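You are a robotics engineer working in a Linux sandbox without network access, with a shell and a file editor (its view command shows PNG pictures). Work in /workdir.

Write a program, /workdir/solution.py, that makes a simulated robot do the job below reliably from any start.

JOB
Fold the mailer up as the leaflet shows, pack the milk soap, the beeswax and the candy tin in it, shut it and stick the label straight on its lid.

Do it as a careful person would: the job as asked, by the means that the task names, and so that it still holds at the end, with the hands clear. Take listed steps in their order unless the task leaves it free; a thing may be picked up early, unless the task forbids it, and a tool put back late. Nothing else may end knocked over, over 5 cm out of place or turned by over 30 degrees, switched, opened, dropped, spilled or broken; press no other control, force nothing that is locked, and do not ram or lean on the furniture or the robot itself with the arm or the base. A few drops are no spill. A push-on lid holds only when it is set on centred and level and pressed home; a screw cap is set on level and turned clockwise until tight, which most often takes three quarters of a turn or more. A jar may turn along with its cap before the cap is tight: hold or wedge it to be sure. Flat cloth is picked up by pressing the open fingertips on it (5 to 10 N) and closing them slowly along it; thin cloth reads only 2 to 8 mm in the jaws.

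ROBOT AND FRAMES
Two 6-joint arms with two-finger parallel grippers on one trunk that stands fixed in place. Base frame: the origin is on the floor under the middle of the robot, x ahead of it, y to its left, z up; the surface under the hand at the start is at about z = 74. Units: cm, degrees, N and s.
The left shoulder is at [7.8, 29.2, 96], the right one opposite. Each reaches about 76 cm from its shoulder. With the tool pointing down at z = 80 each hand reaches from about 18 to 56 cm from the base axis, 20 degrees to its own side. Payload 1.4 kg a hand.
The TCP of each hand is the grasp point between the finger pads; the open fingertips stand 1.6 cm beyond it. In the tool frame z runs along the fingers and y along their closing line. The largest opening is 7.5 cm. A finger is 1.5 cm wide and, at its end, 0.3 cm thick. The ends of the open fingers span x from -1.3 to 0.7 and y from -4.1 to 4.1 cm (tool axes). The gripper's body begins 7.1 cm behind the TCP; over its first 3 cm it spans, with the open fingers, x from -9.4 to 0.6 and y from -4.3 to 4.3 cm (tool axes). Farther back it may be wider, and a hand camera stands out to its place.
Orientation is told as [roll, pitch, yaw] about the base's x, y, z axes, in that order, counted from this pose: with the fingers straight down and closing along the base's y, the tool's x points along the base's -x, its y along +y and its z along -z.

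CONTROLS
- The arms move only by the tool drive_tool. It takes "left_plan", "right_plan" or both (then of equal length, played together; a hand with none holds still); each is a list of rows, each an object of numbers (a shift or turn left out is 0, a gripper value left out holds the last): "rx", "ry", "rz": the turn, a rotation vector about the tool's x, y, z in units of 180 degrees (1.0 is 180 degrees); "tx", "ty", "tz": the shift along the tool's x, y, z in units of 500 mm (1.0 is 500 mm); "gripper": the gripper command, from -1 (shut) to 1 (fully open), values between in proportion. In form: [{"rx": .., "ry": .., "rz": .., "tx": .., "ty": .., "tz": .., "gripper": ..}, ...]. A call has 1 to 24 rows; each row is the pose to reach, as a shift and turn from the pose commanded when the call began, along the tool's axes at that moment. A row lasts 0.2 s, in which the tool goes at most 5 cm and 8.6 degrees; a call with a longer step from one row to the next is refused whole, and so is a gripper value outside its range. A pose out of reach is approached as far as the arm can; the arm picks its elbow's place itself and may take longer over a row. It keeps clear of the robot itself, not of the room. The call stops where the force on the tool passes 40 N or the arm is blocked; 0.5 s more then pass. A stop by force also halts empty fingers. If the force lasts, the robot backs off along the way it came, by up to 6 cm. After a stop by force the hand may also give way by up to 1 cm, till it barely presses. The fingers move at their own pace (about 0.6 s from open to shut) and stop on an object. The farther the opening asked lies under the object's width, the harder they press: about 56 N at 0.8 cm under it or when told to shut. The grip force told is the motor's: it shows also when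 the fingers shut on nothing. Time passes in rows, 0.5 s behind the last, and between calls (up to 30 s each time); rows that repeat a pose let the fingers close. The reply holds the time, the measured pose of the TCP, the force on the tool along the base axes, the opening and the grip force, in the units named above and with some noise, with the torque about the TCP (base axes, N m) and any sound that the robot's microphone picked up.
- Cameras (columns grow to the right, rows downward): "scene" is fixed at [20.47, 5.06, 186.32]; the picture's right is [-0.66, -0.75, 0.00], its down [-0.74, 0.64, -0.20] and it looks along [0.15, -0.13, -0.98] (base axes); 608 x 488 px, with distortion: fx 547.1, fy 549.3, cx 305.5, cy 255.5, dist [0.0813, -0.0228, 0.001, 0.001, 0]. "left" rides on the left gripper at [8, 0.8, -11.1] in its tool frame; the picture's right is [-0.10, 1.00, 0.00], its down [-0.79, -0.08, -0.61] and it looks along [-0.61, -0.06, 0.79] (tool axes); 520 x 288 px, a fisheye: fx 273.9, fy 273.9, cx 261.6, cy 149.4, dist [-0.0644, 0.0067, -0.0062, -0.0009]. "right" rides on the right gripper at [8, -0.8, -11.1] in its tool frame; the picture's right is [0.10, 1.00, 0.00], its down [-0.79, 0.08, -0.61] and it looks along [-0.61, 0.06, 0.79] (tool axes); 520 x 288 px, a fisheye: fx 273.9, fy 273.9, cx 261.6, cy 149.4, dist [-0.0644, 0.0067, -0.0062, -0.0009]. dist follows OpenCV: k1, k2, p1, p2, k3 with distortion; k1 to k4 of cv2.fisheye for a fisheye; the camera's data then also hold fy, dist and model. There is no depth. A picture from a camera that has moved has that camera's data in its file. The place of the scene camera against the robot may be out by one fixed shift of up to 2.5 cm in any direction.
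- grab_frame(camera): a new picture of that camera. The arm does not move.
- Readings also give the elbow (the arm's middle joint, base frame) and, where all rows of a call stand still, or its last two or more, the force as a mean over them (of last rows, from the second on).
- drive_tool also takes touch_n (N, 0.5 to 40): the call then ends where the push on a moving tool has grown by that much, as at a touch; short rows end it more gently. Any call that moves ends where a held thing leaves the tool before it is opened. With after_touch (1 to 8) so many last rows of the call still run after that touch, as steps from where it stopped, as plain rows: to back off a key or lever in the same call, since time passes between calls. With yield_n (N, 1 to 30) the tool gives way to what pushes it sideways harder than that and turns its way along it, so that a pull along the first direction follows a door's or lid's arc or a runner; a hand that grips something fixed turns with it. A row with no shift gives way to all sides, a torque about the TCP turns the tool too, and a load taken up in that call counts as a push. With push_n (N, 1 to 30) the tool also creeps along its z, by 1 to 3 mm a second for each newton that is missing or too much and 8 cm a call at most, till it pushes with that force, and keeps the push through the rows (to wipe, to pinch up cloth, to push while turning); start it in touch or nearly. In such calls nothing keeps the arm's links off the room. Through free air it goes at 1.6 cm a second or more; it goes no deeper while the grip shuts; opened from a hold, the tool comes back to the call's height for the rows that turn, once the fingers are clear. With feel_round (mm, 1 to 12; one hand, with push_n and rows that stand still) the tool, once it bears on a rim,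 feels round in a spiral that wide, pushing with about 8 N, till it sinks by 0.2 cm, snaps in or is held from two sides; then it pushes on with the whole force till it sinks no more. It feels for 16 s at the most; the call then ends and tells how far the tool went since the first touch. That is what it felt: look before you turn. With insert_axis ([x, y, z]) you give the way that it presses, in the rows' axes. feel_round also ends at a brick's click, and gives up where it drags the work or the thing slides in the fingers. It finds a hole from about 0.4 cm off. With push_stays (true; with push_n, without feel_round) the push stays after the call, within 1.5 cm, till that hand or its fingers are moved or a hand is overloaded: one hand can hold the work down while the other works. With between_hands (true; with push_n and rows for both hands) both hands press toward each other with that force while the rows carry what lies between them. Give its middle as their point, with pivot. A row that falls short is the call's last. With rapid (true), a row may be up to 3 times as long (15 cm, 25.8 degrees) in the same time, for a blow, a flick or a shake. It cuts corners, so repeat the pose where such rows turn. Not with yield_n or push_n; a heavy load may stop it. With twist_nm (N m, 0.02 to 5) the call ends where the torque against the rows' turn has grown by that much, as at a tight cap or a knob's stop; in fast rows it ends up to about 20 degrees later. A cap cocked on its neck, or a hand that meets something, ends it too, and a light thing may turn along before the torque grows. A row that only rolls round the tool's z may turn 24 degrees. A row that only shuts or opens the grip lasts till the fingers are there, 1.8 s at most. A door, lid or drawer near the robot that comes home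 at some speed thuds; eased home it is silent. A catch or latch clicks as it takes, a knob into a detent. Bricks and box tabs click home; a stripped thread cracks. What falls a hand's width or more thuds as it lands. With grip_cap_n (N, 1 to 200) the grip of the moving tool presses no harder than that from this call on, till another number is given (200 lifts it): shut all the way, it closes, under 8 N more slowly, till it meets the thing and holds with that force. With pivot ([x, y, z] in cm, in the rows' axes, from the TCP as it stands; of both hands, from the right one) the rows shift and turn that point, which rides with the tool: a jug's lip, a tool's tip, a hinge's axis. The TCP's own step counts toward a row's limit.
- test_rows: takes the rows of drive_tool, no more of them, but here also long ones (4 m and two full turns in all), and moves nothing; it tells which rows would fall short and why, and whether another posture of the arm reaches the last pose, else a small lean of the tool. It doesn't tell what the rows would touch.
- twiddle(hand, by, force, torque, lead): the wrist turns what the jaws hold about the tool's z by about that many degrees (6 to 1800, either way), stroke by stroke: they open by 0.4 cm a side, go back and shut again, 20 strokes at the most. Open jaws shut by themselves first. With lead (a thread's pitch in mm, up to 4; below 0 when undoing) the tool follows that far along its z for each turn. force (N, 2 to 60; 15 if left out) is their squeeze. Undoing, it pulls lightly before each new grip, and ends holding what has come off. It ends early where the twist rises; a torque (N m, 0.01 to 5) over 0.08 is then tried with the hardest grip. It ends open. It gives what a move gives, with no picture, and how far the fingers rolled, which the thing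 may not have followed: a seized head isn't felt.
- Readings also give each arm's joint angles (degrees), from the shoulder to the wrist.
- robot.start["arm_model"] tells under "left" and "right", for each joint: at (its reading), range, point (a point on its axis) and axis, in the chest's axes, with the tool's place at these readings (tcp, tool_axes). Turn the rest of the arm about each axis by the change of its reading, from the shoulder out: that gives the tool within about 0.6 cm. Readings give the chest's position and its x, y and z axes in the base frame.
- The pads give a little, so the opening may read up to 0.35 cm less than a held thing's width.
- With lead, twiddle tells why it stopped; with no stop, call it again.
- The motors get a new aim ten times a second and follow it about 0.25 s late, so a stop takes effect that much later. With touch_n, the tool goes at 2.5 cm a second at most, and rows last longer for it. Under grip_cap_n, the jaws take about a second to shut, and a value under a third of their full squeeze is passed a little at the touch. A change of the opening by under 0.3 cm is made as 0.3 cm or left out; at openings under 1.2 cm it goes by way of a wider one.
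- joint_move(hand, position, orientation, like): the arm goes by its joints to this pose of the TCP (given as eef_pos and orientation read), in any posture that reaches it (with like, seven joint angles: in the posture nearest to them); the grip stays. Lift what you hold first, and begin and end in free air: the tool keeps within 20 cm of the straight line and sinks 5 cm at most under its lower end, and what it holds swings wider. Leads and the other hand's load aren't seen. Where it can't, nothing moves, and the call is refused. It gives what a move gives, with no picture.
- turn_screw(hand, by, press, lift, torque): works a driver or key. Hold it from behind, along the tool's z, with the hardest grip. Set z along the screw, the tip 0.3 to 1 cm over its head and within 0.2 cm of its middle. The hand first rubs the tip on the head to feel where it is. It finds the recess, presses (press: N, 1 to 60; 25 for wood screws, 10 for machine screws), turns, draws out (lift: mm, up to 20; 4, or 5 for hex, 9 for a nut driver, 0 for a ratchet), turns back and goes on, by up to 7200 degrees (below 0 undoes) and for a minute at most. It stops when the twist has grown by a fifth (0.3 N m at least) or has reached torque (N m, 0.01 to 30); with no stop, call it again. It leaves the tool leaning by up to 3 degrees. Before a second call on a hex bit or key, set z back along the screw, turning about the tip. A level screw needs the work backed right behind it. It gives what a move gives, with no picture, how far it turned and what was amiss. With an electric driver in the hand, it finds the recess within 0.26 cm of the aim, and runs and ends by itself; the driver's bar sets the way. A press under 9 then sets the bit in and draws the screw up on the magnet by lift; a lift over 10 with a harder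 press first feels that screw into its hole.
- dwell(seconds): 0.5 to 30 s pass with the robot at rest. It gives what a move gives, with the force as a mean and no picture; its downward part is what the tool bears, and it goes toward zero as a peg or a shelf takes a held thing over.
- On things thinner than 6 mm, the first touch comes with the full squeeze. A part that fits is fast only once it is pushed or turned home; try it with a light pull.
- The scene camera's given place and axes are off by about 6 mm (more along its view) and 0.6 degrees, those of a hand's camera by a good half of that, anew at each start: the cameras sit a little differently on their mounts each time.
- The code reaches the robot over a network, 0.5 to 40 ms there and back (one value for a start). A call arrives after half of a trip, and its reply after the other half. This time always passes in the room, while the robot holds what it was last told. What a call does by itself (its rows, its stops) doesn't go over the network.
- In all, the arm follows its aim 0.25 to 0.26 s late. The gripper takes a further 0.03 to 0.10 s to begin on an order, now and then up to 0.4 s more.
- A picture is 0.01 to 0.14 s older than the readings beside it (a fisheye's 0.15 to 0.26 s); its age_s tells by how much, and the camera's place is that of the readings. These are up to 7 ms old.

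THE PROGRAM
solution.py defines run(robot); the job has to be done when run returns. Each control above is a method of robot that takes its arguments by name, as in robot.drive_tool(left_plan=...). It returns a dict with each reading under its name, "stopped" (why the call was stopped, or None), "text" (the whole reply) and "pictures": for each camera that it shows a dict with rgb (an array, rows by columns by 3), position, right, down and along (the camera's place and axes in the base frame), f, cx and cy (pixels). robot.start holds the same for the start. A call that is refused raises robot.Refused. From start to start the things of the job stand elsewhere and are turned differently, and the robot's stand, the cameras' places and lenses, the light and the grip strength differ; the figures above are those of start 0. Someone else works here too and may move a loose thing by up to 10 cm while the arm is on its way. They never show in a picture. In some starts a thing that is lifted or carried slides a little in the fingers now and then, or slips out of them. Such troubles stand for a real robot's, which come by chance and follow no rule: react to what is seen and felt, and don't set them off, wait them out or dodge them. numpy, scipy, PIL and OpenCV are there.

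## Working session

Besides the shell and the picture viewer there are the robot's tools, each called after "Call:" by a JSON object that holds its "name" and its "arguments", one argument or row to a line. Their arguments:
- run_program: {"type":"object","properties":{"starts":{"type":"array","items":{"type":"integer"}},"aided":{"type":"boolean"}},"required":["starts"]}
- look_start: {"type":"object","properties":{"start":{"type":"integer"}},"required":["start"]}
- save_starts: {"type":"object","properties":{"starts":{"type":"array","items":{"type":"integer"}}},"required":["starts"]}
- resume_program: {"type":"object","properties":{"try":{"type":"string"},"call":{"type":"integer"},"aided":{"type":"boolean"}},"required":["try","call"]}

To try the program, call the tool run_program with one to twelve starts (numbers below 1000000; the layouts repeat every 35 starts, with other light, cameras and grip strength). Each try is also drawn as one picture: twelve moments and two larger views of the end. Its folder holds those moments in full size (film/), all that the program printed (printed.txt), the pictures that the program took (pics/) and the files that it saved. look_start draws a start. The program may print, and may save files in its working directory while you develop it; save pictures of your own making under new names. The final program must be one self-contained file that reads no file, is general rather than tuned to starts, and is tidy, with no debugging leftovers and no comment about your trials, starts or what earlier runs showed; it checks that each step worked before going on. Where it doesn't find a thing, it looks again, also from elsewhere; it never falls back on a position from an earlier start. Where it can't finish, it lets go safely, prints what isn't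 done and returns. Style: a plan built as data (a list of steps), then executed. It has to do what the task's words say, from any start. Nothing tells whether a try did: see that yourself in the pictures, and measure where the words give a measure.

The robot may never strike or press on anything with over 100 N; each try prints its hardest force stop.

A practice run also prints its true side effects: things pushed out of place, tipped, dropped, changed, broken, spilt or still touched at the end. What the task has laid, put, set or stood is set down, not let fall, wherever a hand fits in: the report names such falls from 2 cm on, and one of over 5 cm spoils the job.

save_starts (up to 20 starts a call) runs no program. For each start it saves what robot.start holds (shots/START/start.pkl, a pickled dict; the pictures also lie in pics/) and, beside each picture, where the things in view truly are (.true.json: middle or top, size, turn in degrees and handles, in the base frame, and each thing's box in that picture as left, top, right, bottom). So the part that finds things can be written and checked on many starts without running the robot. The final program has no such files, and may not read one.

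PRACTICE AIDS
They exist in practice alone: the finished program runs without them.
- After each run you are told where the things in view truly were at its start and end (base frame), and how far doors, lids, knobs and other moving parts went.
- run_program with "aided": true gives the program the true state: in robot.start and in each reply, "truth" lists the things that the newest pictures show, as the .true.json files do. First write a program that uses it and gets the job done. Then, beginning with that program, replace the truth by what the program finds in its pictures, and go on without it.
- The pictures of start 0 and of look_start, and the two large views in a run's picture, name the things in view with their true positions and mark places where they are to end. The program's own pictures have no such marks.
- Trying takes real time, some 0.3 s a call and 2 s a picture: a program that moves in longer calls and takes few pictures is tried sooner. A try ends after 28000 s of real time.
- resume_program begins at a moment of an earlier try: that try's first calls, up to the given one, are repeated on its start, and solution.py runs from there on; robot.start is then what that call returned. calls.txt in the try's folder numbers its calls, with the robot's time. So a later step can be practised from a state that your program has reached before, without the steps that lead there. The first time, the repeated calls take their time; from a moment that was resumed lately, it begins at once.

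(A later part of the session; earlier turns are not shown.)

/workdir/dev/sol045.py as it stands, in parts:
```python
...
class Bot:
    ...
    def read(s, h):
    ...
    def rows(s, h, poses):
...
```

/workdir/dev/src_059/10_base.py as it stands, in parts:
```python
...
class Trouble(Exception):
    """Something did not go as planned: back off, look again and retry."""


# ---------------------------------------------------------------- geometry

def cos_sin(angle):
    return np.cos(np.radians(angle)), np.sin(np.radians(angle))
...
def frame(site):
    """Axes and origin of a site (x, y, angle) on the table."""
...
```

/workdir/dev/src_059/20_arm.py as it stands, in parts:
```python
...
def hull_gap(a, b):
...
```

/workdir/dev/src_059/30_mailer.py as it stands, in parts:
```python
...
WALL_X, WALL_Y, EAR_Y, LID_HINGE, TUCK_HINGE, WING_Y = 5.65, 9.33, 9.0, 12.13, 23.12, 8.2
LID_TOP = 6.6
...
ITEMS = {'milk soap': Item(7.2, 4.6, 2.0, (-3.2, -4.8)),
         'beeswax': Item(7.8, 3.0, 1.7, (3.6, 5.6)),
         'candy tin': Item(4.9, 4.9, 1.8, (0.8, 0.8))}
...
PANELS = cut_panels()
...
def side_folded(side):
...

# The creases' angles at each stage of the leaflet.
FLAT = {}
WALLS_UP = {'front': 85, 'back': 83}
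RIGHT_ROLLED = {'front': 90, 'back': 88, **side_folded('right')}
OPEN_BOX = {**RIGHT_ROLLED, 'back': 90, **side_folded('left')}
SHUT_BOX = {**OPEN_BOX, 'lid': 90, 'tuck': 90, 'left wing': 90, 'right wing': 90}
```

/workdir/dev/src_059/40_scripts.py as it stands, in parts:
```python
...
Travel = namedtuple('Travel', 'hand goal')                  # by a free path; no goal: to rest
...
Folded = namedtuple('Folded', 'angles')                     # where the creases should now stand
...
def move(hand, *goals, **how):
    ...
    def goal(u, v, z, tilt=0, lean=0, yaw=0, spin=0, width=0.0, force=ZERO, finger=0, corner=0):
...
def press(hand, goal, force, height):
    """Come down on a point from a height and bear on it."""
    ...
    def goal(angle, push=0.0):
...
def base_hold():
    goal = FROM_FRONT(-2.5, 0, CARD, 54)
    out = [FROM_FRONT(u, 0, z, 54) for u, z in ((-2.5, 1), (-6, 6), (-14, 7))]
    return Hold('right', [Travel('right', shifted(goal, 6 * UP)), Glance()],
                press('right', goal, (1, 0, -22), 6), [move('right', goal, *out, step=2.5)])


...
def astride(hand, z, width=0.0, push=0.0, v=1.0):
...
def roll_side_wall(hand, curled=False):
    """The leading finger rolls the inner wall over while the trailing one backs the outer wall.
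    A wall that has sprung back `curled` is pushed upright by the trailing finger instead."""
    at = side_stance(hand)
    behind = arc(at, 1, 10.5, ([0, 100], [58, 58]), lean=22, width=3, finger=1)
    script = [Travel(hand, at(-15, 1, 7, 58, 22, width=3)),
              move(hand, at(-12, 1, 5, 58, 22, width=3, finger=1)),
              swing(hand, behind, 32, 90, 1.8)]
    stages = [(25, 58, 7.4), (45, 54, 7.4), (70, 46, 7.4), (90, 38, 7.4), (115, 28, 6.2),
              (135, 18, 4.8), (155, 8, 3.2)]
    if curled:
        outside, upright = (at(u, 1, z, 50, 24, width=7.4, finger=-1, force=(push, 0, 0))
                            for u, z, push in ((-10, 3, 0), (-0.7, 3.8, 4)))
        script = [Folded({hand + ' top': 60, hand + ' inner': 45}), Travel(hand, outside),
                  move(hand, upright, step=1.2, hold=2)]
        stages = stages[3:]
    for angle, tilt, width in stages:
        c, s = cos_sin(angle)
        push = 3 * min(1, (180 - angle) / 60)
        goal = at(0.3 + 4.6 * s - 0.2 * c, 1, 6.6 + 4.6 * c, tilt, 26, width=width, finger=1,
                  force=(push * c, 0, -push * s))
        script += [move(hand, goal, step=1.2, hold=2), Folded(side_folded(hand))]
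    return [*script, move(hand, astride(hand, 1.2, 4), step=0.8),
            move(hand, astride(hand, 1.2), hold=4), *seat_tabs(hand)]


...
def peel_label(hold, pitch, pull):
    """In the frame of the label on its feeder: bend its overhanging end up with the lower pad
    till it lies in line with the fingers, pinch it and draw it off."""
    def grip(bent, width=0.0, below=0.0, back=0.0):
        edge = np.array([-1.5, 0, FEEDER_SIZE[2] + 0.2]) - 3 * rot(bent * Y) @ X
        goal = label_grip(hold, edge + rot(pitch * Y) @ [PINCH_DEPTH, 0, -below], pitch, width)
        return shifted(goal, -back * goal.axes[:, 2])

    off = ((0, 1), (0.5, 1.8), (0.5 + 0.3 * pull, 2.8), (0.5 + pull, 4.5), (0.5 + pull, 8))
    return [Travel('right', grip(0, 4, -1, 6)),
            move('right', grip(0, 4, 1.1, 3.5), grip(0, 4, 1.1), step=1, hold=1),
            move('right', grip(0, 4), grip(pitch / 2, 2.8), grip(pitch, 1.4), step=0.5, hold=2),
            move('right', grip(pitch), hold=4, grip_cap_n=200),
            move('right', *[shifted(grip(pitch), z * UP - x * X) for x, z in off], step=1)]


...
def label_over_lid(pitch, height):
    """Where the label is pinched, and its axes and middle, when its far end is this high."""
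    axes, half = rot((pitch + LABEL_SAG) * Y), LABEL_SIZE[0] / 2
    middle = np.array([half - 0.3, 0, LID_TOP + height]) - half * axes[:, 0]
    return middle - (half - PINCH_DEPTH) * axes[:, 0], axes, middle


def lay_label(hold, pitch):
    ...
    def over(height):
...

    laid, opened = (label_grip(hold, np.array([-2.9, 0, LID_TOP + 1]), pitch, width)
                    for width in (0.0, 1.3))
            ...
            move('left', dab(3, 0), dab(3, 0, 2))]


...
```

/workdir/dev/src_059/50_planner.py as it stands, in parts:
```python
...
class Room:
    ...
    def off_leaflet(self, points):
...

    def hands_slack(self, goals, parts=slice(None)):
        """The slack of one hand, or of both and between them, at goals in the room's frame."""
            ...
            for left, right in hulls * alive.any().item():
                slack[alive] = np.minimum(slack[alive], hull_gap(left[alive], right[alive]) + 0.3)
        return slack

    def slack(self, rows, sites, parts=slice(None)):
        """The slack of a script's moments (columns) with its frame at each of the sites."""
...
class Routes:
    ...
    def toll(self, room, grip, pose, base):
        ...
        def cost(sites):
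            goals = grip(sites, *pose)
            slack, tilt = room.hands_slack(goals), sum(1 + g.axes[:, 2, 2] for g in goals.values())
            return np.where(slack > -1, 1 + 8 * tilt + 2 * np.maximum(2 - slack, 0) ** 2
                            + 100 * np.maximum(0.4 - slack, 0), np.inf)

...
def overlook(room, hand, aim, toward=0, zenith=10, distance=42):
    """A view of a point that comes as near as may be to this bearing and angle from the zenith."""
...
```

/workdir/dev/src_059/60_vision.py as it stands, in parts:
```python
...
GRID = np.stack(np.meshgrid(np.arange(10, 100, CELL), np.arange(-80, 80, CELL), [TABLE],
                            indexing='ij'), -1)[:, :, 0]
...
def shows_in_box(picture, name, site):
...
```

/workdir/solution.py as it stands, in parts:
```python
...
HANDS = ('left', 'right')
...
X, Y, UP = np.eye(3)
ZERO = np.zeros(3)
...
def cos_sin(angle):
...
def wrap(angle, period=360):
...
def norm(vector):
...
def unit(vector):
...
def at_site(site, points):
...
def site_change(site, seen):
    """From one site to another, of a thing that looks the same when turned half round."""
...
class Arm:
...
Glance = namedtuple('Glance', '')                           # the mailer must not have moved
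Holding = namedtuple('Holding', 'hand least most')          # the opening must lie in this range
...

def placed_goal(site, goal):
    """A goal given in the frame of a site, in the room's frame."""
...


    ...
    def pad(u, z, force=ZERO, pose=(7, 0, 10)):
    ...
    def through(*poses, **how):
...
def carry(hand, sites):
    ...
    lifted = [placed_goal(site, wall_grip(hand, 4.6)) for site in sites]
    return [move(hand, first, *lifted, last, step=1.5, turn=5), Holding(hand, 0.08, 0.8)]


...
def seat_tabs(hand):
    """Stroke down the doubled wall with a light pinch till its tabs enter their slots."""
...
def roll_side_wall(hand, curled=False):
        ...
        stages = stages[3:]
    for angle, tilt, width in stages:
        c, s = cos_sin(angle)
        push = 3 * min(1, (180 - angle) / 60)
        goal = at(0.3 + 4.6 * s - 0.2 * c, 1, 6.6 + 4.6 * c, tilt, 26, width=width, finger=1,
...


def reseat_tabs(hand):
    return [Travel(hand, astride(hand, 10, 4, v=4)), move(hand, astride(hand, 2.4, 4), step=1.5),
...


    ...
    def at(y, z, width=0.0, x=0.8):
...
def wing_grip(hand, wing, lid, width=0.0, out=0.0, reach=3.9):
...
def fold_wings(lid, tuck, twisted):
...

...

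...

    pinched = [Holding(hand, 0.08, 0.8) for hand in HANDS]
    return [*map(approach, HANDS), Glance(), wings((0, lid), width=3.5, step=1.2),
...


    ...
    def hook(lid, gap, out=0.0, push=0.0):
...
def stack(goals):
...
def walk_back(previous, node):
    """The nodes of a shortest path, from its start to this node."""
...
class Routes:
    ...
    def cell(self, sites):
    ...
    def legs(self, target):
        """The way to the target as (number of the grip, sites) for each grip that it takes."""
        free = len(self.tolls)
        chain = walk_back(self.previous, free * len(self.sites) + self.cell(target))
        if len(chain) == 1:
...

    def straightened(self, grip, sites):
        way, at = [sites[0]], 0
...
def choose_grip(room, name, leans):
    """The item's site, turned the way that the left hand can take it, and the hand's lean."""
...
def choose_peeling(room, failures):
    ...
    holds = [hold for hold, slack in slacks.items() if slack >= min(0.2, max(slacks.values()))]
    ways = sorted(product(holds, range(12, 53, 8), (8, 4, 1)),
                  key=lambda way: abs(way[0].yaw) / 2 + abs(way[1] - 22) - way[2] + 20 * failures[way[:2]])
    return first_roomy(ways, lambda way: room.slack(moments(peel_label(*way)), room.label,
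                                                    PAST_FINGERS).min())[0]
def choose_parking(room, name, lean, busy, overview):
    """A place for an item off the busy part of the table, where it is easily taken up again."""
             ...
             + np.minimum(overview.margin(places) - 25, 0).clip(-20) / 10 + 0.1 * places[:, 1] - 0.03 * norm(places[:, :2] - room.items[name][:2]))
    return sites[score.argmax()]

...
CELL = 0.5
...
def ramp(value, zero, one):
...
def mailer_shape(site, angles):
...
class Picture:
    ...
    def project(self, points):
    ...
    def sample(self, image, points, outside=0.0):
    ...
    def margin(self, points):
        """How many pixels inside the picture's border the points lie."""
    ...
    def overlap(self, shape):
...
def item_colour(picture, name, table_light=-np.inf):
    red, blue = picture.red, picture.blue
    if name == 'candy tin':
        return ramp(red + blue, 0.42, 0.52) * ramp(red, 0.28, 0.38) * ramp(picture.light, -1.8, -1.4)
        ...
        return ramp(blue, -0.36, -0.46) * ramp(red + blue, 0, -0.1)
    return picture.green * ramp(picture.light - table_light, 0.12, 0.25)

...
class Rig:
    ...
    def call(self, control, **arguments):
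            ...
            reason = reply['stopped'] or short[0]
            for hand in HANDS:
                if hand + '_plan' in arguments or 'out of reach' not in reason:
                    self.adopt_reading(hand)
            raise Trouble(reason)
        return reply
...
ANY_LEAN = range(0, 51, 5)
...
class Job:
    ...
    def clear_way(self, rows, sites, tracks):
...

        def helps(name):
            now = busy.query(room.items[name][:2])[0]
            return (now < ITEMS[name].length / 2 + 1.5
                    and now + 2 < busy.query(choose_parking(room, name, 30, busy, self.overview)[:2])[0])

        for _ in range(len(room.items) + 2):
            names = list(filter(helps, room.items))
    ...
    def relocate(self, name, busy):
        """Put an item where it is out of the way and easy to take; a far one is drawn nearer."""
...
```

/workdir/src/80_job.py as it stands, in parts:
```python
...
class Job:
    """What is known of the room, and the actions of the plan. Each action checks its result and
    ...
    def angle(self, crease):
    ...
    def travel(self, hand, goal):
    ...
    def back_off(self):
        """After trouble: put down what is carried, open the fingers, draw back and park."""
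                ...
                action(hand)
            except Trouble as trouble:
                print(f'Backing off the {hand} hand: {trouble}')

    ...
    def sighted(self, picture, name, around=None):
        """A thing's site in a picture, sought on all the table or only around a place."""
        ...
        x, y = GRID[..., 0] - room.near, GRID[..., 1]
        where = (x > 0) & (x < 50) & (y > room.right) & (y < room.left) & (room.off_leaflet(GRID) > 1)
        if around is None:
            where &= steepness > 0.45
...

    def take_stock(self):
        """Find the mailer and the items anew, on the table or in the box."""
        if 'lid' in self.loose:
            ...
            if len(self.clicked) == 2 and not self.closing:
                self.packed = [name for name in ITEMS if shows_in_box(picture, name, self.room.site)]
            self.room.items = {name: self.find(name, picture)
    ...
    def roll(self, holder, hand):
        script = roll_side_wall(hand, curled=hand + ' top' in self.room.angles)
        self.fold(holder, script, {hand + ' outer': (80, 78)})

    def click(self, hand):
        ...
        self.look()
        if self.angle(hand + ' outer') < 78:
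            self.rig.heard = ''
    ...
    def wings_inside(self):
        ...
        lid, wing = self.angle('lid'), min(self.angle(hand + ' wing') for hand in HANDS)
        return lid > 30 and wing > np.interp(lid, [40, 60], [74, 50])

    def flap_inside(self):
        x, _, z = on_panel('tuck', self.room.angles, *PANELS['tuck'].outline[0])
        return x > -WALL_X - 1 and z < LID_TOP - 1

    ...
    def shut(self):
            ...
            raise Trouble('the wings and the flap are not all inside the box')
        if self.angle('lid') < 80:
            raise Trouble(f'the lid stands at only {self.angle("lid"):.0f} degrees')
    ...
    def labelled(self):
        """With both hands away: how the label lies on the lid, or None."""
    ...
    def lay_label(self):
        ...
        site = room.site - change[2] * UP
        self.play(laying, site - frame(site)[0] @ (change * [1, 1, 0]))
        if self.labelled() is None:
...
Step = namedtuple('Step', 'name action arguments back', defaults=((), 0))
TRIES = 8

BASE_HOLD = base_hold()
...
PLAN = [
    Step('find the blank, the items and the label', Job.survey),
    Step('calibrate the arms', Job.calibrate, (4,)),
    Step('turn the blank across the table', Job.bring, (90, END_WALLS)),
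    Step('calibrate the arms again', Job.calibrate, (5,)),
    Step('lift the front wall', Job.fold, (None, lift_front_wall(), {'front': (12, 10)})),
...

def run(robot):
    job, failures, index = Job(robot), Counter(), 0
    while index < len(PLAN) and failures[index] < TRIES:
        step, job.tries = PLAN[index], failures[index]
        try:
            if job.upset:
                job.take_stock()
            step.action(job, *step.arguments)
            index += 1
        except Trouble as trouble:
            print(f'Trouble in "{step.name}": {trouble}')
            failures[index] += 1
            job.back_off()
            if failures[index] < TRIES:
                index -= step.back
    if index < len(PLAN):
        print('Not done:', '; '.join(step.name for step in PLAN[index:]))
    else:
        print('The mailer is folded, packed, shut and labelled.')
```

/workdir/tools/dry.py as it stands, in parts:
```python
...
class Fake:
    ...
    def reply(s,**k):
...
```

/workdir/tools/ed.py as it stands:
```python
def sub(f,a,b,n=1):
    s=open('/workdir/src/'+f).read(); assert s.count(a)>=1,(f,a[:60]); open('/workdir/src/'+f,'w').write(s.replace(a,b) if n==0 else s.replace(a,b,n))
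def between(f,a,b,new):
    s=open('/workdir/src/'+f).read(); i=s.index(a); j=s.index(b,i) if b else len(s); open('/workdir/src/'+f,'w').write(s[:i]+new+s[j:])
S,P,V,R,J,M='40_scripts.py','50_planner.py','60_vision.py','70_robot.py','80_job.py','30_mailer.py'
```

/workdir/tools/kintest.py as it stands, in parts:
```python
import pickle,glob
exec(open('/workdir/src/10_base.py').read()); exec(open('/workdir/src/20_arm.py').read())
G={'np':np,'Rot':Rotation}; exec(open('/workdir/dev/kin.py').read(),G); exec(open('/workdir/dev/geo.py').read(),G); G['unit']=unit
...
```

```bash
cd /workdir; cat > /tmp/e1.py <<'EOF'
exec(open('/workdir/tools/ed.py').read())
# 1
sub(J,"{hand + ' outer': (80, 78)}","{hand + ' outer': (66, 66)}")
sub(J,"if self.angle(hand + ' outer') < 78:","if self.angle(hand + ' outer') < 62:")
# 2
sub(S,"press('right', goal, (1, 0, -22), 6)","press('right', goal, (1, 0, -19), 6)")
# 3
sub(J,"""        where = (x > 0) & (x < 50) & (y > room.right) & (y < room.left) & (room.off_leaflet(GRID) > 1)
""","""        where = (x > 0) & (x < 50) & (y > room.right + 3) & (y < room.left - 3)
        where &= room.off_leaflet(GRID) > 1
""")
sub(J,'''    def take_stock(self):
''','''    def in_box(self, name, picture):
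        """A wall may hide an item from the scene camera; then a hand's camera looks in."""
        room = self.room
        if not shows_in_box(picture, name, room.site) and self.sighted(picture, name) is None:
            self.travel('left', overlook(room, 'left', frame(room.site)[1]))
            picture = self.picture('left')
        return shows_in_box(picture, name, room.site)

    def take_stock(self):
''')
sub(J,"[name for name in ITEMS if shows_in_box(picture, name, self.room.site)]","[name for name in ITEMS if self.in_box(name, picture)]")
# 4
sub(S,"""    return [Travel('right', grip(0, 4, -1, 6)),
            move('right', grip(0, 4, 1.1, 3.5), grip(0, 4, 1.1), step=1, hold=1),""","""    return [Travel('right', grip(0, 5, -1, 6)),
            move('right', grip(0, 5, 1.8, 3.5), grip(0, 5, 1.8), step=1, hold=1),""")
sub(S,"np.array([half - 0.3, 0, LID_TOP + height])","np.array([half - 0.5, 0, LID_TOP + height])")
sub(S,"np.array([-2.9, 0, LID_TOP + 1])","np.array([-3.1, 0, LID_TOP + 1])")
sub(J,"(change * [1, 1, 0]))","(change * [0.8, 1, 0]))")
# 5
sub(P,'''    def hands_slack(self, goals, parts=slice(None)):''','''    def hands_slack(self, goals, parts=slice(None), leeway=0.3):''')
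sub(P,"""                slack[alive] = np.minimum(slack[alive], hull_gap(left[alive], right[alive]) + 0.3)
""","""                between = hull_gap(left[alive], right[alive]) + leeway
                slack[alive] = np.minimum(slack[alive], between)
""")
sub(P,"""            slack, tilt = room.hands_slack(goals), sum(1 + g.axes[:, 2, 2] for g in goals.values())
""","""            slack = room.hands_slack(goals, leeway=-0.9)
            tilt = sum(1 + goal.axes[:, 2, 2] for goal in goals.values())
""")
# 6
sub(J,"wing > np.interp(lid, [40, 60], [74, 50])","wing > np.interp(lid, [40, 60, 80], [74, 50, 30])")
sub(J,"return x > -WALL_X - 1 and z < LID_TOP - 1","return x > -WALL_X - np.interp(self.angle('lid'), [65, 80], [1, 3]) and z < LID_TOP - 1")
sub(J,"if self.angle('lid') < 80:","if self.angle('lid') < max(80 - 4 * self.tries, 72):")
EOF
python3 /tmp/e1.py; grep -n "WALLS_UP\|RIGHT_ROLLED\|OPEN_BOX" src/* tools/*.py; awk 'length>100{print FILENAME":"FNR": "length}' src/*.py | wc -l; cat tools/sites.py; cat tools/dry.py; cat tools/lib.py
```

```text
src/30_mailer.py:98:WALLS_UP = {'front': 85, 'back': 83}
src/30_mailer.py:99:RIGHT_ROLLED = {'front': 90, 'back': 88, **side_folded('right')}
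src/30_mailer.py:100:OPEN_BOX = {**RIGHT_ROLLED, 'back': 90, **side_folded('left')}
src/30_mailer.py:101:SHUT_BOX = {**OPEN_BOX, 'lid': 90, 'tuck': 90, 'left wing': 90, 'right wing': 90}
tools/sites.py:6:ANG=[FLAT,WALLS_UP,RIGHT_ROLLED,OPEN_BOX,OPEN_BOX]
32
# best site and slack of each bring step on layouts: sites.py "range(35)" [step indices]
exec(open('/workdir/tools/lib.py').read())
class Free:
    def cost(s,sites): return np.zeros(len(sites))
steps=[(i,p) for i,p in enumerate(PLAN) if p.action is Job.bring]
ANG=[FLAT,WALLS_UP,RIGHT_ROLLED,OPEN_BOX,OPEN_BOX]
pick=eval(sys.argv[2]) if len(sys.argv)>2 else range(4)
ROWS={k:[row for s in steps[k][1].arguments[1] for row in moments(s)] for k in pick}
for s in eval(sys.argv[1]):
    r=randerr(troom(s),s); o=''
    for k in pick:
        r.place_mailer(np.array([40.,0,0]),ANG[k]); site,sl=choose_site(r,ROWS[k],steps[k][1].arguments[0],Free())
        o+=' | %s %5.2f'%(site.round().astype(int),sl)
    print('%2d e%2.0f'%(s,r.near),o,flush=True)
# offline run on a fake robot with painted pictures:  dry.py STARTS [-v]
exec(open('/workdir/tools/lib.py').read())
V='-v' in sys.argv
class Fake:
    class Refused(Exception): pass
    def __init__(s,n):
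        s.start=start(n); s.L=dict(s.start); s.T=truth(n); s.room=randerr(troom(n),n); s.n=n; s.t=0; s.calls=s.pics=0; s.job=None
        s.items={k:tsite(s.T[k],0) for k in ITEMS}; s.label=tsite(s.T['label']); s.site=tsite(s.T['mailer']); s.w={h:7.5 for h in HANDS}; s.worst={}
        for h in HANDS: seat(s.room.arms[h],h,n)
        s.P={h:(np.array(s.start[h+'_eef_pos']),reading(s.start,h)[1]) for h in HANDS}
    def q(s,h): p,R=s.P[h]; return s.room.arms[h].nominal_joints(p+1.6*R[:,2],R)
    def reply(s,**k):
        for h,(p,R) in s.P.items():
            s.L[h+'_eef_pos']=list(p); s.L[h+'_orientation']=list(Rotation.from_matrix(R@LEVEL).as_euler('xyz',degrees=True)); c=s.job.carried
            s.L[h+'_grip_width']=max(s.w[h],ITEMS[c].width if c in ITEMS and h=='left' else .22)
        return dict(s.L,text='',stopped=None,time=s.t,heard='click',**k)
    def note(s,k,v):
        if v<0:
            f=sys._getframe(); o=[]
            while f:
                if f.f_code.co_filename.endswith('80_job.py'): o.append(f.f_code.co_name)
                f=f.f_back
            k=(k,'T' if 'travel' in o else 'M'); s.worst[k]=min(s.worst.get(k,0),round(float(v),1))
    def drive_tool(s,**a):
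        P0=dict(s.P); n=max(len(a.get(h+'_plan',[])) for h in HANDS); s.calls+=1; s.t+=n*.2+.5; assert 0<n<=24
        for i in range(n):
            H={}
            for h in HANDS:
                if h+'_plan' in a:
                    r=a[h+'_plan'][i]; p0,R0=P0[h]; p=p0+R0@[r['tx'],r['ty'],r['tz']]*50; R=R0@rot(np.array([r['rx'],r['ry'],r['rz']])*180)
                    assert norm(p-s.P[h][0])<5 and norm(turn_between(R,s.P[h][1]))<8.6,'long row'
                    s.P[h]=p,R; s.w[h]=3.75*(r['gripper']+1)
                q,re=s.q(h); A=s.room.arms[h]; H[h]=A.hull(A.nominal(q),s.w[h])
                if h+'_plan' in a:
                    s.note(h[0]+'joint',joint_slack(q)-.01); s.note(h[0]+'reach',re-.01); s.note('trunk',s.room.trunk_clearance(H[h]))
                    if s.job.room.site is not None and sys._getframe(3).f_code.co_name=='travel':
                        hh=A.hull(A.posture(q),s.w[h]); s.note(h[0]+'loose',s.job.room.loose_clearance(hh)); s.note(h[0]+'room',s.job.room.clearance(hh)+.5)
            s.note('gap',hull_gap(H['left'],H['right'])+.3)
        return s.reply()
    def joint_move(s,hand,position,orientation,like):
        s.P[hand]=np.array(position),Rotation.from_euler('xyz',orientation,degrees=True).as_matrix()@LEVEL; s.t+=1; return s.reply()
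    def dwell(s,seconds): s.t+=seconds; return s.reply()
    def grab_frame(s,camera):
        d=dict(s.start['pictures'][camera]); s.pics+=1; j=s.job; r=s.room; P=Picture.__new__(Picture); P.lens=d
        if camera=='scene': P.position,P.axes=camera_pose(d)
        else:
            A=r.arms[camera]; q=s.q(camera)[0]; P.position,P.axes=A.camera(q); p,R=A.camera(q,np.zeros(17)); d.update(position=p,right=R[:,0],down=R[:,1],along=R[:,2])
        im=np.zeros_like(d['rgb']); im[:]=(170,130,90)
        def paint(pts,c):
            pts=np.concatenate([np.linspace(a,b,12) for a,b in zip(pts,np.roll(pts,-1,0))]); cv2.fillPoly(im,[np.round(P.project(pts)*16).astype(np.int32)],c,cv2.LINE_AA,4)
        def box(site,L,W,z): return at_site(site,np.c_[footprint(L,W),np.full(len(footprint(L,W)),z)])
        for x in np.arange(0,70,10):
            for y in np.arange(0,130,10):
                b=box([r.near+x+5,RIGHT[s.n]+y+5,0],10.3,10.4,0)
                if (((b-P.position)@P.axes)[:,2]>-2).all(): paint(b,(105,138,120))
        l=r.leaflet; paint(np.array([[l[0]+l[2]*y+z*.58,l[1]+y,74+z] for y,z in ((-21,0),(21,0),(21,26),(-21,26))]),(240,240,235))
        for z in np.arange(0,7.6,1.5): paint(box(s.label+np.r_[heading(s.label[2])[:2]*3.8,0],12,12.01,z),(50,52,60))
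        if not s.peeled: paint(box(s.label,9,6,7.5),(240,240,245))
        site,ang=(s.site,{}) if j.room.site is None else (s.site,s.ang)
        for pts in np.split(mailer_shape(site,ang).points+UP*.1,RIM_SPLITS): cv2.fillPoly(im,[np.round(P.project(pts)*16).astype(np.int32)],(215,165,105),cv2.LINE_AA,4)
        for k,t in s.items.items():
            if ang.get('lid',0)>30: break
            for z in (0,1,ITEMS[k].height): paint(box(t,*ITEMS[k][:2],z),{'m':(165,215,185),'b':(235,200,60),'c':(215,70,60)}[k[0]])
        if s.peeled=='hand':
            _,ax,mid=label_over_lid(choose_laying(j.room,j.label_hold)[0],3); paint(at_site(site,np.c_[footprint(9,6),np.zeros(4)]@ax.T+mid),(240,240,245))
        if s.peeled=='lid': paint(box(site,9,6,6.6),(240,240,245))
        d['rgb']=im; return s.reply(pictures={camera:d})
    peeled=False; ang={}
_Job=Job
class Job(_Job):
    def __init__(s,robot):
        super().__init__(robot); robot.job=s; s.F=robot; pm=s.room.place_mailer
        def hook(site,angles):
            fn=sys._getframe(1).f_code.co_name
            if fn=='shift': robot.site=site; V and print('    at',site)
            if fn=='play': robot.ang={**robot.ang,**{k:v for k,v in angles.items() if s.room.angles.get(k)!=v}}
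            pm(site,angles)
        s.room.place_mailer=hook
    def take(s,name,site,lean): super().take(name,site,lean); del s.F.items[name]; V and print('    take',name,site,lean)
    def play(s,script,site):
        super().play(script,site)
        if sys._getframe(1).f_code.co_name=='relocate':
            name=sys._getframe(1).f_locals['name']; s.F.items[name]=site if s.carried else site-np.r_[10*heading(site[2])[:2],0]; V and print('    moved' if s.carried else '    raked',name,s.F.items[name]); s.F.moved+=name[0] if s.carried else name[0].upper()
        if sys._getframe(1).f_code.co_name=='fetch_label' and len(script)>1: s.F.peeled='hand'; print('   peel',[sys._getframe(1).f_locals[k] for k in ('hold','pitch','pull')])
        if sys._getframe(1).f_code.co_name=='lay_label' and len(script)>1: s.F.peeled='lid'
        if sys._getframe(1).f_code.co_name=='pack':
            name=sys._getframe(1).f_locals['name']; s.F.items[name]=np.r_[at_site(site,np.array([[.35,ITEMS[name].place[1],0]]))[0,:2],site[2]]
def wrapstep(st):
    def act(job,*a):
        F=job.F; t,c=F.t,time.process_time(); F.worst={}
        try: st.action(job,*a)
        finally:
            if V or any(v<-.5 for v in F.worst.values()): print(' %-42s %4.0fs cpu %4.1f'%(st.name,F.t-t,time.process_time()-c),' '.join('%s/%s %.1f'%(*k,v) for k,v in F.worst.items()))
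        if st.action is _Job.bring: F.sites.append(str(F.site.round().astype(int)))
    return st._replace(action=act)
PLAN=[wrapstep(p) for p in PLAN]
for n in eval(sys.argv[1]):
    F=Fake(n); F.sites=[]; F.moved=''; c=time.process_time(); run(F); print('== %d sim %.0fs cpu %.0fs calls %d pics %d'%(n,F.t,time.process_time()-c,F.calls,F.pics),*F.sites,F.moved,flush=True)
import pickle,glob,json,sys,time,os
for _f in sorted(glob.glob('/workdir/src/[0-9]*.py')): exec(compile(open(_f).read(),_f,'exec'))
np.set_printoptions(precision=2,suppress=True,linewidth=200)
EDGE=dict(enumerate([20.5,15,26.5,30,18,15.5,20.5,19.5,25.5,15.5,17.5,20.5,29,21,19,15.5,34.5,16,19.5,30.5,25,30,25.5,20.5,28.5,14.5,35.5,19.5,18.5,31,30,29.5,29.5,14,25]))
RIGHT=dict(enumerate([-70,-70,-57,-66,-65,-60,-62,-66,-61,-72,-60,-66,-54,-56,-65,-63,-55,-62,-57,-61,-57,-71,-62,-60,-75,-72,-65,-60,-63,-76,-76,-75,-58,-55,-60]))
def truth(s):
    T={}
    for c in ['scene','left','right']:
        for t in json.load(open(f'/workdir/shots/{s}/pics/000_{c}.true.json'))['things']: T[t['name']]=t
    return T
def start(s): return pickle.load(open(f'/workdir/shots/{s}/start.pkl','rb'))
def tsite(t,d=90): return np.array([*t['centre'][:2],wrap(t['yaw']+d)])
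def troom(s):
    r=Room(); d=start(s)['pictures']['scene']; P=Picture(d,*camera_pose(d)); find_table(P,r); find_leaflet(P,r,tsite(truth(s)['mailer'])); r.label=tsite(truth(s)['label']); return r
def reading(L,h):
    axes=Rotation.from_euler('xyz',L[h+'_orientation'],degrees=True).as_matrix()@LEVEL; return np.array(L[h+'_eef_pos'])+1.6*axes[:,2],axes
def seat(arm,h,s):
    S=start(s); tip,axes=reading(S,h); p,R=camera_pose(S['pictures'][h]); arm.seat,arm.seat_axes=(p-tip)@axes,axes.T@R
ERR=np.array([1,1.3,1.3,2.8,1,2.8,.8,.4,.4,.3,.6,.4,.2,.4,.3,.2,.1])
def randerr(r,seed):
    g=np.random.default_rng(seed)
    for h in HANDS: r.arms[h].error=g.normal(size=17)*ERR*(1 if h=='right' else .6); r.arms[h].error[10]-=.5
    return r
def scene(s):
    d=start(s)['pictures']['scene']; P=Picture(d,*camera_pose(d)); r=Room(); find_table(P,r); P.keep_to_table(r)
    site,pose,n=seat_scene_camera(P,find_blank(P)[0]); P=Picture(d,*pose); find_table(P,r); find_leaflet(P,r,site); P.keep_to_table(r); T=tsite(truth(s)['mailer'])
    def tog(t):
        p=(np.r_[t[:2],74]-frame(T)[1])@frame(T)[0]; return np.r_[at_site(site,p[None])[0,:2],t[2]+wrap(site[2]-T[2])]
    return P,r,site,tog
def load(run):
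    log,states=pickle.load(open(f'/workdir/runs/{run}/log.pkl','rb')); return log,{k:pickle.loads(v) for k,v in states.items()}
def room_of(S):
    r=Room(); vars(r).update(S['room'])
    if r.site is not None: r.place_mailer(r.site,r.angles)
    for h,a in r.arms.items(): a.error,a.seat,a.seat_axes=S['arms'][h]
    return r
def picture_of(run,e,pose=None):
    from PIL import Image
    n,cam,d=e['pic']; d=dict(d,rgb=np.array(Image.open(f'/workdir/runs/{run}/pics/{n:03d}_{cam}.png').convert('RGB')))
    return Picture(d,*(pose or e.get('pose') or e['state']['rig']['scene_pose']))
def ghull(r,h,g): a=r.arms[h]; return a.hull(a.posture(a.joints(g)[0]),g.width)
def pic_path(run,call):
    calls=[int(l.split()[0]) for l in open(f'/workdir/runs/{run}/calls.txt') if 'grab_frame' in l]
    files=sorted((f for f in glob.glob(f'/workdir/runs/{run}/pics/*.png') if '/000_' not in f),key=lambda f:int(os.path.basename(f).split('_')[0]))
    return files[calls.index(call)-len(calls)]
def picture_of(run,e,pose=None):
    from PIL import Image
    n,cam,d=e['pic']; d=dict(d,rgb=np.array(Image.open(pic_path(run,n)).convert('RGB')))
    return Picture(d,*(pose or e.get('pose') or e['state']['rig']['scene_pose']))
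```

```bash
cd /workdir; cat > /tmp/e2.py <<'EOF'
exec(open('/workdir/tools/ed.py').read())
between(J,"def run(robot):",None,'''def run(robot):
    job, failures, index = Job(robot), Counter(), 0
    while index < len(PLAN):
        step, job.tries = PLAN[index], failures[index]
        try:
            if job.upset:
                job.take_stock()
            step.action(job, *step.arguments)
            index += 1
        except MISHAPS as trouble:
            print(f'Trouble in "{step.name}": {trouble}')
            job.back_off()
            failures[index] += 1
            if failures[index] >= TRIES or job.rig.reply['time'] > PATIENCE:
                print('Not done:', '; '.join(step.name for step in PLAN[index:]))
                return
            index -= step.back
    print('The mailer is folded, packed, shut and labelled.')
''')
sub(J,"TRIES = 8\n","TRIES, PATIENCE = 6, 2000   # tries of one step; seconds after which no step is tried again\n")
sub(J,"            except Trouble as trouble:\n                print(f'Backing","            except MISHAPS as trouble:\n                print(f'Backing")
sub('10_base.py','''    """Something did not go as planned: back off, look again and retry."""
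''','''    """Something did not go as planned: back off, look again and retry."""


# A picture that shows too little can also upset the arithmetic; that is met in the same way.
MISHAPS = (Trouble, ValueError, IndexError, cv2.error)
''')
between(M,"# The creases' angles at each stage",None,'''FLAT = {}
SHUT_BOX = dict.fromkeys(PANELS.keys() - {'base'}, 90)


''')
sub(S,'''        script += [move(hand, goal, step=1.2, hold=2), Folded(side_folded(hand))]
    return [*script, move(hand, astride(hand, 1.2, 4), step=0.8),''','''        script.append(move(hand, goal, step=1.2, hold=2))
    return [*script, move(hand, astride(hand, 1.2, 4), step=0.8),''')
EOF
grep -n "Folded(side_folded" src/*; python3 - <<'EOF'
exec(open('/workdir/tools/lib.py').read())
print(set(SHUT_BOX)==set(PANELS)-{'base'}, SHUT_BOX)
EOF
awk 'length>100{print FILENAME":"FNR": "$0}' src/*.py
```

```text
src/40_scripts.py:333:        script += [move(hand, goal, step=1.2, hold=2), Folded(side_folded(hand))]
True {'front': 90, 'back': 90, 'right front ear': 90, 'right back ear': 90, 'right outer': 90, 'right top': 90, 'right inner': 90, 'left front ear': 90, 'left back ear': 90, 'left outer': 90, 'left top': 90, 'left inner': 90, 'lid': 90, 'tuck': 90, 'left wing': 90, 'right wing': 90}
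src/40_scripts.py:93:              move(hand, pad(-1.2, 0), pad(-1.2, 0, down), pad(0.1, 0, down), pad(0.1, 0, (5, 0, -4)),
src/40_scripts.py:95:              move(hand, pad(0.2, 1.3, push, (15, 20, 10)), pad(0.2, 1.3, push, (38, 23, -2)), turn=5),
src/40_scripts.py:165:     return [*[Travel(*pair) for pair in grip(first, *high).items()], Glance(), through((first, *low)),
src/40_scripts.py:166:             through((first, 2, 0, 0, 0), (first, 2, 0, 0, 3), (first, 0, 0, 4, 3), step=0.5), sliding,
src/40_scripts.py:240:             move(hand, grip, hold=3, grip_cap_n=200), Holding(hand, 0.08, 0.8), Folded({'front': 90})]
src/40_scripts.py:261:     for k, name, near, z, poses in ((-1, 'back', 3.4, 2.5, ([56, 55, 45], [12, 30, 40], [0, -15, -22])),
src/40_scripts.py:262:                                     (1, 'front', 4.1, 3.0, ([50, 55, 54], [0, 17, 10], [0, -12, -5]))):
src/40_scripts.py:459:         return Travel(hand, wing_grip(hand, twisted[hand], lid, 3.5, 4.5 * share, 9.5 - 5.6 * share))
src/40_scripts.py:543:             move('right', *[hook(a, 0.3, push=1.5) for a in np.linspace(lid, 43, 5)], step=0.8, hold=3),
src/40_scripts.py:548: # How the right hand holds the label: turned by `yaw` in the label's plane, its camera to one `side`.
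src/50_planner.py:280:             chain = [self.tolls[:, self.cell(target)].argmin() * len(self.sites) + self.cell(target)]
src/50_planner.py:286:         legs.append((grip, np.r_[sites, [[*target[:2], sites[-1, 2] + wrap(target[2] - sites[-1, 2])]]]))
src/50_planner.py:321:         slack[alive] = room.slack([rows[k] for k in tight], sites[alive]).min(1).clip(-3, slack[alive])
src/50_planner.py:359:     """The site of a far item, turned away from the shoulder, and the script that draws it nearer."""
src/50_planner.py:383:                   key=lambda way: abs(way[0].yaw) / 2 + abs(way[1] - 22) - way[2] + 20 * failures[way[:2]])
src/50_planner.py:395:     apart = [norm(places[:, :2] - site[:2]) - 9.5 for other, site in room.items.items() if other != name]
src/50_planner.py:398:              + np.minimum(overview.margin(places) - 25, 0).clip(-20) / 10 + 0.1 * places[:, 1] - 0.03 * norm(places[:, :2] - room.items[name][:2]))
src/50_planner.py:412:     ways = np.array(list(product(range(-90, 121, 30), (10, 25, 40, 55), [distance], range(-180, 180, 30))))
src/60_vision.py:109:         normals = unit(self.project(shape.points + 0.1 * shape.tangents) - pixels) @ [[0, 1], [-1, 0]]
src/60_vision.py:180:     return site + max(changes, key=lambda change: picture.overlap(mailer_shape(site + change, angles)))
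src/60_vision.py:203:     return site, (back @ (picture.position - centre - x[2] * UP) + centre, back @ picture.axes), agreeing
src/60_vision.py:259:     """Refine the site of a thing so that its outline at these heights takes in the most evidence."""
src/60_vision.py:273:         return ramp(red + blue, 0.42, 0.52) * ramp(red, 0.28, 0.38) * ramp(picture.light, -1.8, -1.4)
src/60_vision.py:307:     return picture.sample(item_colour(picture, name), at_site(site, floor)[None]).sum() * CELL ** 2 > 3
src/80_job.py:90:         for action, hand in product((self.unload, self.draw_back, self.park, self.rig.synchronise), HANDS):
src/80_job.py:231:         """The grips, by name, in which the mailer can be moved as it now is; and their approaches."""
src/80_job.py:330:         tracks = tracks + [(hand, placed_goal(sites[-1], stack([row[hand] for row in rows if hand in row])))
src/80_job.py:339:                     and now + 2 < busy.query(choose_parking(room, name, 30, busy, self.overview)[:2])[0])
src/80_job.py:345:                 self.relocate(min(names, key=lambda name: not choose_grip(room, name, ANY_LEAN)), busy)
src/80_job.py:354:         change = ZERO if seen is None else site_change(site, seen) * [1, 1, item.length != item.width]
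src/80_job.py:401:         self.travel('right', overlook(self.room, 'right', frame(self.room.site)[1] + 7 * UP, 90, 55, 36))
src/80_job.py:419:             twisted = {hand: min(self.angle(hand + ' wing'), 56 if lid < 25 else 92) for hand in HANDS}
```

```bash
cd /workdir; python3 - <<'EOF'
s=open('/tmp/e2.py').read()
i=s.index("sub(S,'''        script += [move(hand, goal")
open('/tmp/e2.py','w').write(s[:i])
EOF
python3 /tmp/e2.py
cat > /tmp/e3.py <<'EOF'
exec(open('/workdir/tools/ed.py').read())
between(S,"    for angle, tilt, width in stages:\n        c, s = cos_sin(angle)\n        push = 3","def reseat_tabs",'''
    def rolling(angle, tilt, width):
        c, s = cos_sin(angle)
        push = 3 * min(1, (180 - angle) / 60)
        goal = at(0.3 + 4.6 * s - 0.2 * c, 1, 6.6 + 4.6 * c, tilt, 26, width=width, finger=1,
                  force=(push * c, 0, -push * s))
        return move(hand, goal, step=1.2, hold=2)

    first, *further = [rolling(*stage) for stage in stages]
    return [*script, first, Folded(side_folded(hand)), *further,
            move(hand, astride(hand, 1.2, 4), step=0.8), move(hand, astride(hand, 1.2), hold=4),
            *seat_tabs(hand)]


''')
sub(S,'''             move(hand, pad(-1.2, 0), pad(-1.2, 0, down), pad(0.1, 0, down), pad(0.1, 0, (5, 0, -4)),
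                  pad(0.1, 0, push), pad(0.2, 1.3, push), step=0.4),
             move(hand, pad(0.2, 1.3, push, (15, 20, 10)), pad(0.2, 1.3, push, (38, 23, -2)), turn=5),
''','''             move(hand, pad(-1.2, 0), pad(-1.2, 0, down), pad(0.1, 0, down),
                  pad(0.1, 0, (5, 0, -4)), pad(0.1, 0, push), pad(0.2, 1.3, push), step=0.4),
             move(hand, pad(0.2, 1.3, push, (15, 20, 10)), pad(0.2, 1.3, push, (38, 23, -2)),
                  turn=5),
''')
sub(S,'''    return [*[Travel(*pair) for pair in grip(first, *high).items()], Glance(), through((first, *low)),
            through((first, 2, 0, 0, 0), (first, 2, 0, 0, 3), (first, 0, 0, 4, 3), step=0.5), sliding,
''','''    return [*[Travel(*pair) for pair in grip(first, *high).items()], Glance(),
            through((first, *low)),
            through((first, 2, 0, 0, 0), (first, 2, 0, 0, 3), (first, 0, 0, 4, 3), step=0.5),
            sliding,
''')
sub(S,'''            move(hand, grip, hold=3, grip_cap_n=200), Holding(hand, 0.08, 0.8), Folded({'front': 90})]''','''            move(hand, grip, hold=3, grip_cap_n=200), on_card(hand), Folded({'front': 90})]''')
sub(S,"step=1.5, turn=5), Holding(hand, 0.08, 0.8)]","step=1.5, turn=5), on_card(hand)]")
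sub(S,"pinched = [Holding(hand, 0.08, 0.8) for hand in HANDS]","pinched = [on_card(hand) for hand in HANDS]")
sub(S,'''def placed_goal(site, goal):''','''def on_card(hand):
    return Holding(hand, 0.08, 0.8)


def placed_goal(site, goal):''')
sub(S,'''    for k, name, near, z, poses in ((-1, 'back', 3.4, 2.5, ([56, 55, 45], [12, 30, 40], [0, -15, -22])),
                                    (1, 'front', 4.1, 3.0, ([50, 55, 54], [0, 17, 10], [0, -12, -5]))):
''','''    ears = ((-1, 'back', 3.4, 2.5, ([56, 55, 45], [12, 30, 40], [0, -15, -22])),
            (1, 'front', 4.1, 3.0, ([50, 55, 54], [0, 17, 10], [0, -12, -5])))
    for k, name, near, z, poses in ears:
''')
sub(S,'''        return Travel(hand, wing_grip(hand, twisted[hand], lid, 3.5, 4.5 * share, 9.5 - 5.6 * share))
''','''        out, reach = 4.5 * share, 9.5 - 5.6 * share
        return Travel(hand, wing_grip(hand, twisted[hand], lid, 3.5, out, reach))
''')
sub(S,'''            move('right', *[hook(a, 0.3, push=1.5) for a in np.linspace(lid, 43, 5)], step=0.8, hold=3),
''','''            move('right', *[hook(angle, 0.3, push=1.5) for angle in np.linspace(lid, 43, 5)],
                 step=0.8, hold=3),
''')
sub(S,"# How the right hand holds the label: turned by `yaw` in the label's plane, its camera to one `side`.","# How the right hand holds the label: turned by `yaw` in its plane, the camera to one `side`.")
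# planner
between(P,"        free = len(self.tolls)\n","    def straightened",'''        free, count, cell = len(self.tolls), len(self.sites), self.cell(target)
        chain = walk_back(self.previous, free * count + cell)
        if len(chain) == 1:
            chain = [self.tolls[:, cell].argmin() * count + cell]
        grips, cells = np.divmod(chain, count)
        changes = np.flatnonzero(np.diff(grips)) + 1
        legs = [(grip, self.sites[some]) for grip, some
                in zip(grips[np.r_[0, changes]], np.split(cells, changes)) if grip != free]
        grip, sites = legs.pop()
        turned = sites[-1, 2] + wrap(target[2] - sites[-1, 2])
        legs.append((grip, np.r_[sites, [[*target[:2], turned]]]))
        return [(grip, self.straightened(grip, sites)) for grip, sites in legs]

''')
sub(P,'''        slack[alive] = room.slack([rows[k] for k in tight], sites[alive]).min(1).clip(-3, slack[alive])
''','''        least = room.slack([rows[k] for k in tight], sites[alive]).min(1)
        slack[alive] = least.clip(-3, slack[alive])
''')
sub(P,'"""The site of a far item, turned away from the shoulder, and the script that draws it nearer."""','"""The site of a far item, turned away from the shoulder, and the script to draw it in."""')
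sub(P,'''    ways = sorted(product(holds, range(12, 53, 8), (8, 4, 1)),
                  key=lambda way: abs(way[0].yaw) / 2 + abs(way[1] - 22) - way[2] + 20 * failures[way[:2]])
''','''
    def awkwardness(way):
        hold, pitch, pull = way
        return abs(hold.yaw) / 2 + abs(pitch - 22) - pull + 20 * failures[hold, pitch]

    ways = sorted(product(holds, range(12, 53, 8), (8, 4, 1)), key=awkwardness)
''')
between(P,"    apart = [norm(places[:, :2] - site[:2]) - 9.5","    return sites[score.argmax()]",'''    apart = [norm(places[:, :2] - site[:2]) - 9.5
             for other, site in room.items.items() if other != name]
    roomy = np.min([room.slack(rows, sites).min(1), room.card.query(places)[0] - 7, *apart], 0)
    in_view = np.clip(overview.margin(places) - 25, -20, 0)
    score = (np.minimum(busy.query(places[:, :2])[0], 9) + 10 * np.minimum(roomy - 0.5, 0)
             + in_view / 10 + 0.1 * places[:, 1] - 0.03 * norm((sites - room.items[name])[:, :2]))
''')
sub(P,'''    ways = np.array(list(product(range(-90, 121, 30), (10, 25, 40, 55), [distance], range(-180, 180, 30))))
''','''    ways = np.array(list(product(range(-90, 121, 30), (10, 25, 40, 55), [distance],
                                 range(-180, 180, 30))))
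''')
# vision
sub(V,'''        normals = unit(self.project(shape.points + 0.1 * shape.tangents) - pixels) @ [[0, 1], [-1, 0]]
''','''        tangents = unit(self.project(shape.points + 0.1 * shape.tangents) - pixels)
        normals = tangents @ [[0, 1], [-1, 0]]
''')
sub(V,'''    return site + max(changes, key=lambda change: picture.overlap(mailer_shape(site + change, angles)))
''','''    return max(site + list(changes), key=lambda site: picture.overlap(mailer_shape(site, angles)))
''')
sub(V,'''    return site, (back @ (picture.position - centre - x[2] * UP) + centre, back @ picture.axes), agreeing
''','''    position = back @ (picture.position - centre - x[2] * UP) + centre
    return site, (position, back @ picture.axes), agreeing
''')
sub(V,'"""Refine the site of a thing so that its outline at these heights takes in the most evidence."""','"""Refine a thing\'s site so that its outline at these heights takes in the most evidence."""')
sub(V,'''        return ramp(red + blue, 0.42, 0.52) * ramp(red, 0.28, 0.38) * ramp(picture.light, -1.8, -1.4)
    if name == 'beeswax':''','''        return ramp(red + blue, 0.42, 0.52) * ramp(red, 0.28, 0.38) * ramp(light, -1.8, -1.4)
    if name == 'beeswax':''')
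sub(V,"    red, blue = picture.red, picture.blue\n","    red, blue, light = picture.red, picture.blue, picture.light\n")
sub(V,"picture.green * ramp(picture.light - table_light, 0.12, 0.25)","picture.green * ramp(light - table_light, 0.12, 0.25)")
sub(V,'''    return picture.sample(item_colour(picture, name), at_site(site, floor)[None]).sum() * CELL ** 2 > 3
''','''    colour = picture.sample(item_colour(picture, name), at_site(site, floor)[None])
    return colour.sum() * CELL ** 2 > 3
''')
# job
sub(J,'''        for action, hand in product((self.unload, self.draw_back, self.park, self.rig.synchronise), HANDS):
''','''        actions = self.unload, self.draw_back, self.park, self.rig.synchronise
        for action, hand in product(actions, HANDS):
''')
sub(J,'"""The grips, by name, in which the mailer can be moved as it now is; and their approaches."""','"""The named grips in which the mailer can be moved as it now is, and their approaches."""')
sub(J,'''        tracks = tracks + [(hand, placed_goal(sites[-1], stack([row[hand] for row in rows if hand in row])))
                           for hand in HANDS]
''','''        for hand in HANDS:
            goals = stack([row[hand] for row in rows if hand in row])
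            tracks = [*tracks, (hand, placed_goal(sites[-1], goals))]
''')
sub(J,'''        def helps(name):
            now = busy.query(room.items[name][:2])[0]
            return (now < ITEMS[name].length / 2 + 1.5
                    and now + 2 < busy.query(choose_parking(room, name, 30, busy, self.overview)[:2])[0])
''','''        def helps(name):
            now = busy.query(room.items[name][:2])[0]
            if now >= ITEMS[name].length / 2 + 1.5:
                return False
            return now + 2 < busy.query(choose_parking(room, name, 30, busy, self.overview)[:2])[0]
''')
sub(J,'''                self.relocate(min(names, key=lambda name: not choose_grip(room, name, ANY_LEAN)), busy)
''','''                easiest = min(names, key=lambda name: not choose_grip(room, name, ANY_LEAN))
                self.relocate(easiest, busy)
''')
sub(J,'''        change = ZERO if seen is None else site_change(site, seen) * [1, 1, item.length != item.width]
''','''        change = site_change(site, site if seen is None else seen)
        change[2] *= item.length != item.width
''')
sub(J,'''        self.travel('right', overlook(self.room, 'right', frame(self.room.site)[1] + 7 * UP, 90, 55, 36))
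''','''        rim = frame(self.room.site)[1] + 7 * UP
        self.travel('right', overlook(self.room, 'right', rim, 90, 55, 36))
''')
sub(J,'''            twisted = {hand: min(self.angle(hand + ' wing'), 56 if lid < 25 else 92) for hand in HANDS}
''','''            most = 56 if lid < 25 else 92
            twisted = {hand: min(self.angle(hand + ' wing'), most) for hand in HANDS}
''')
EOF
python3 /tmp/e3.py; awk 'length>100{print FILENAME":"FNR": "$0}' src/*.py; python3 tools/build.py; python3 -m pyflakes solution.py 2>&1 | head; nproc
```

```text
2559 lines
python3.13: No module named pyflakes
2
```

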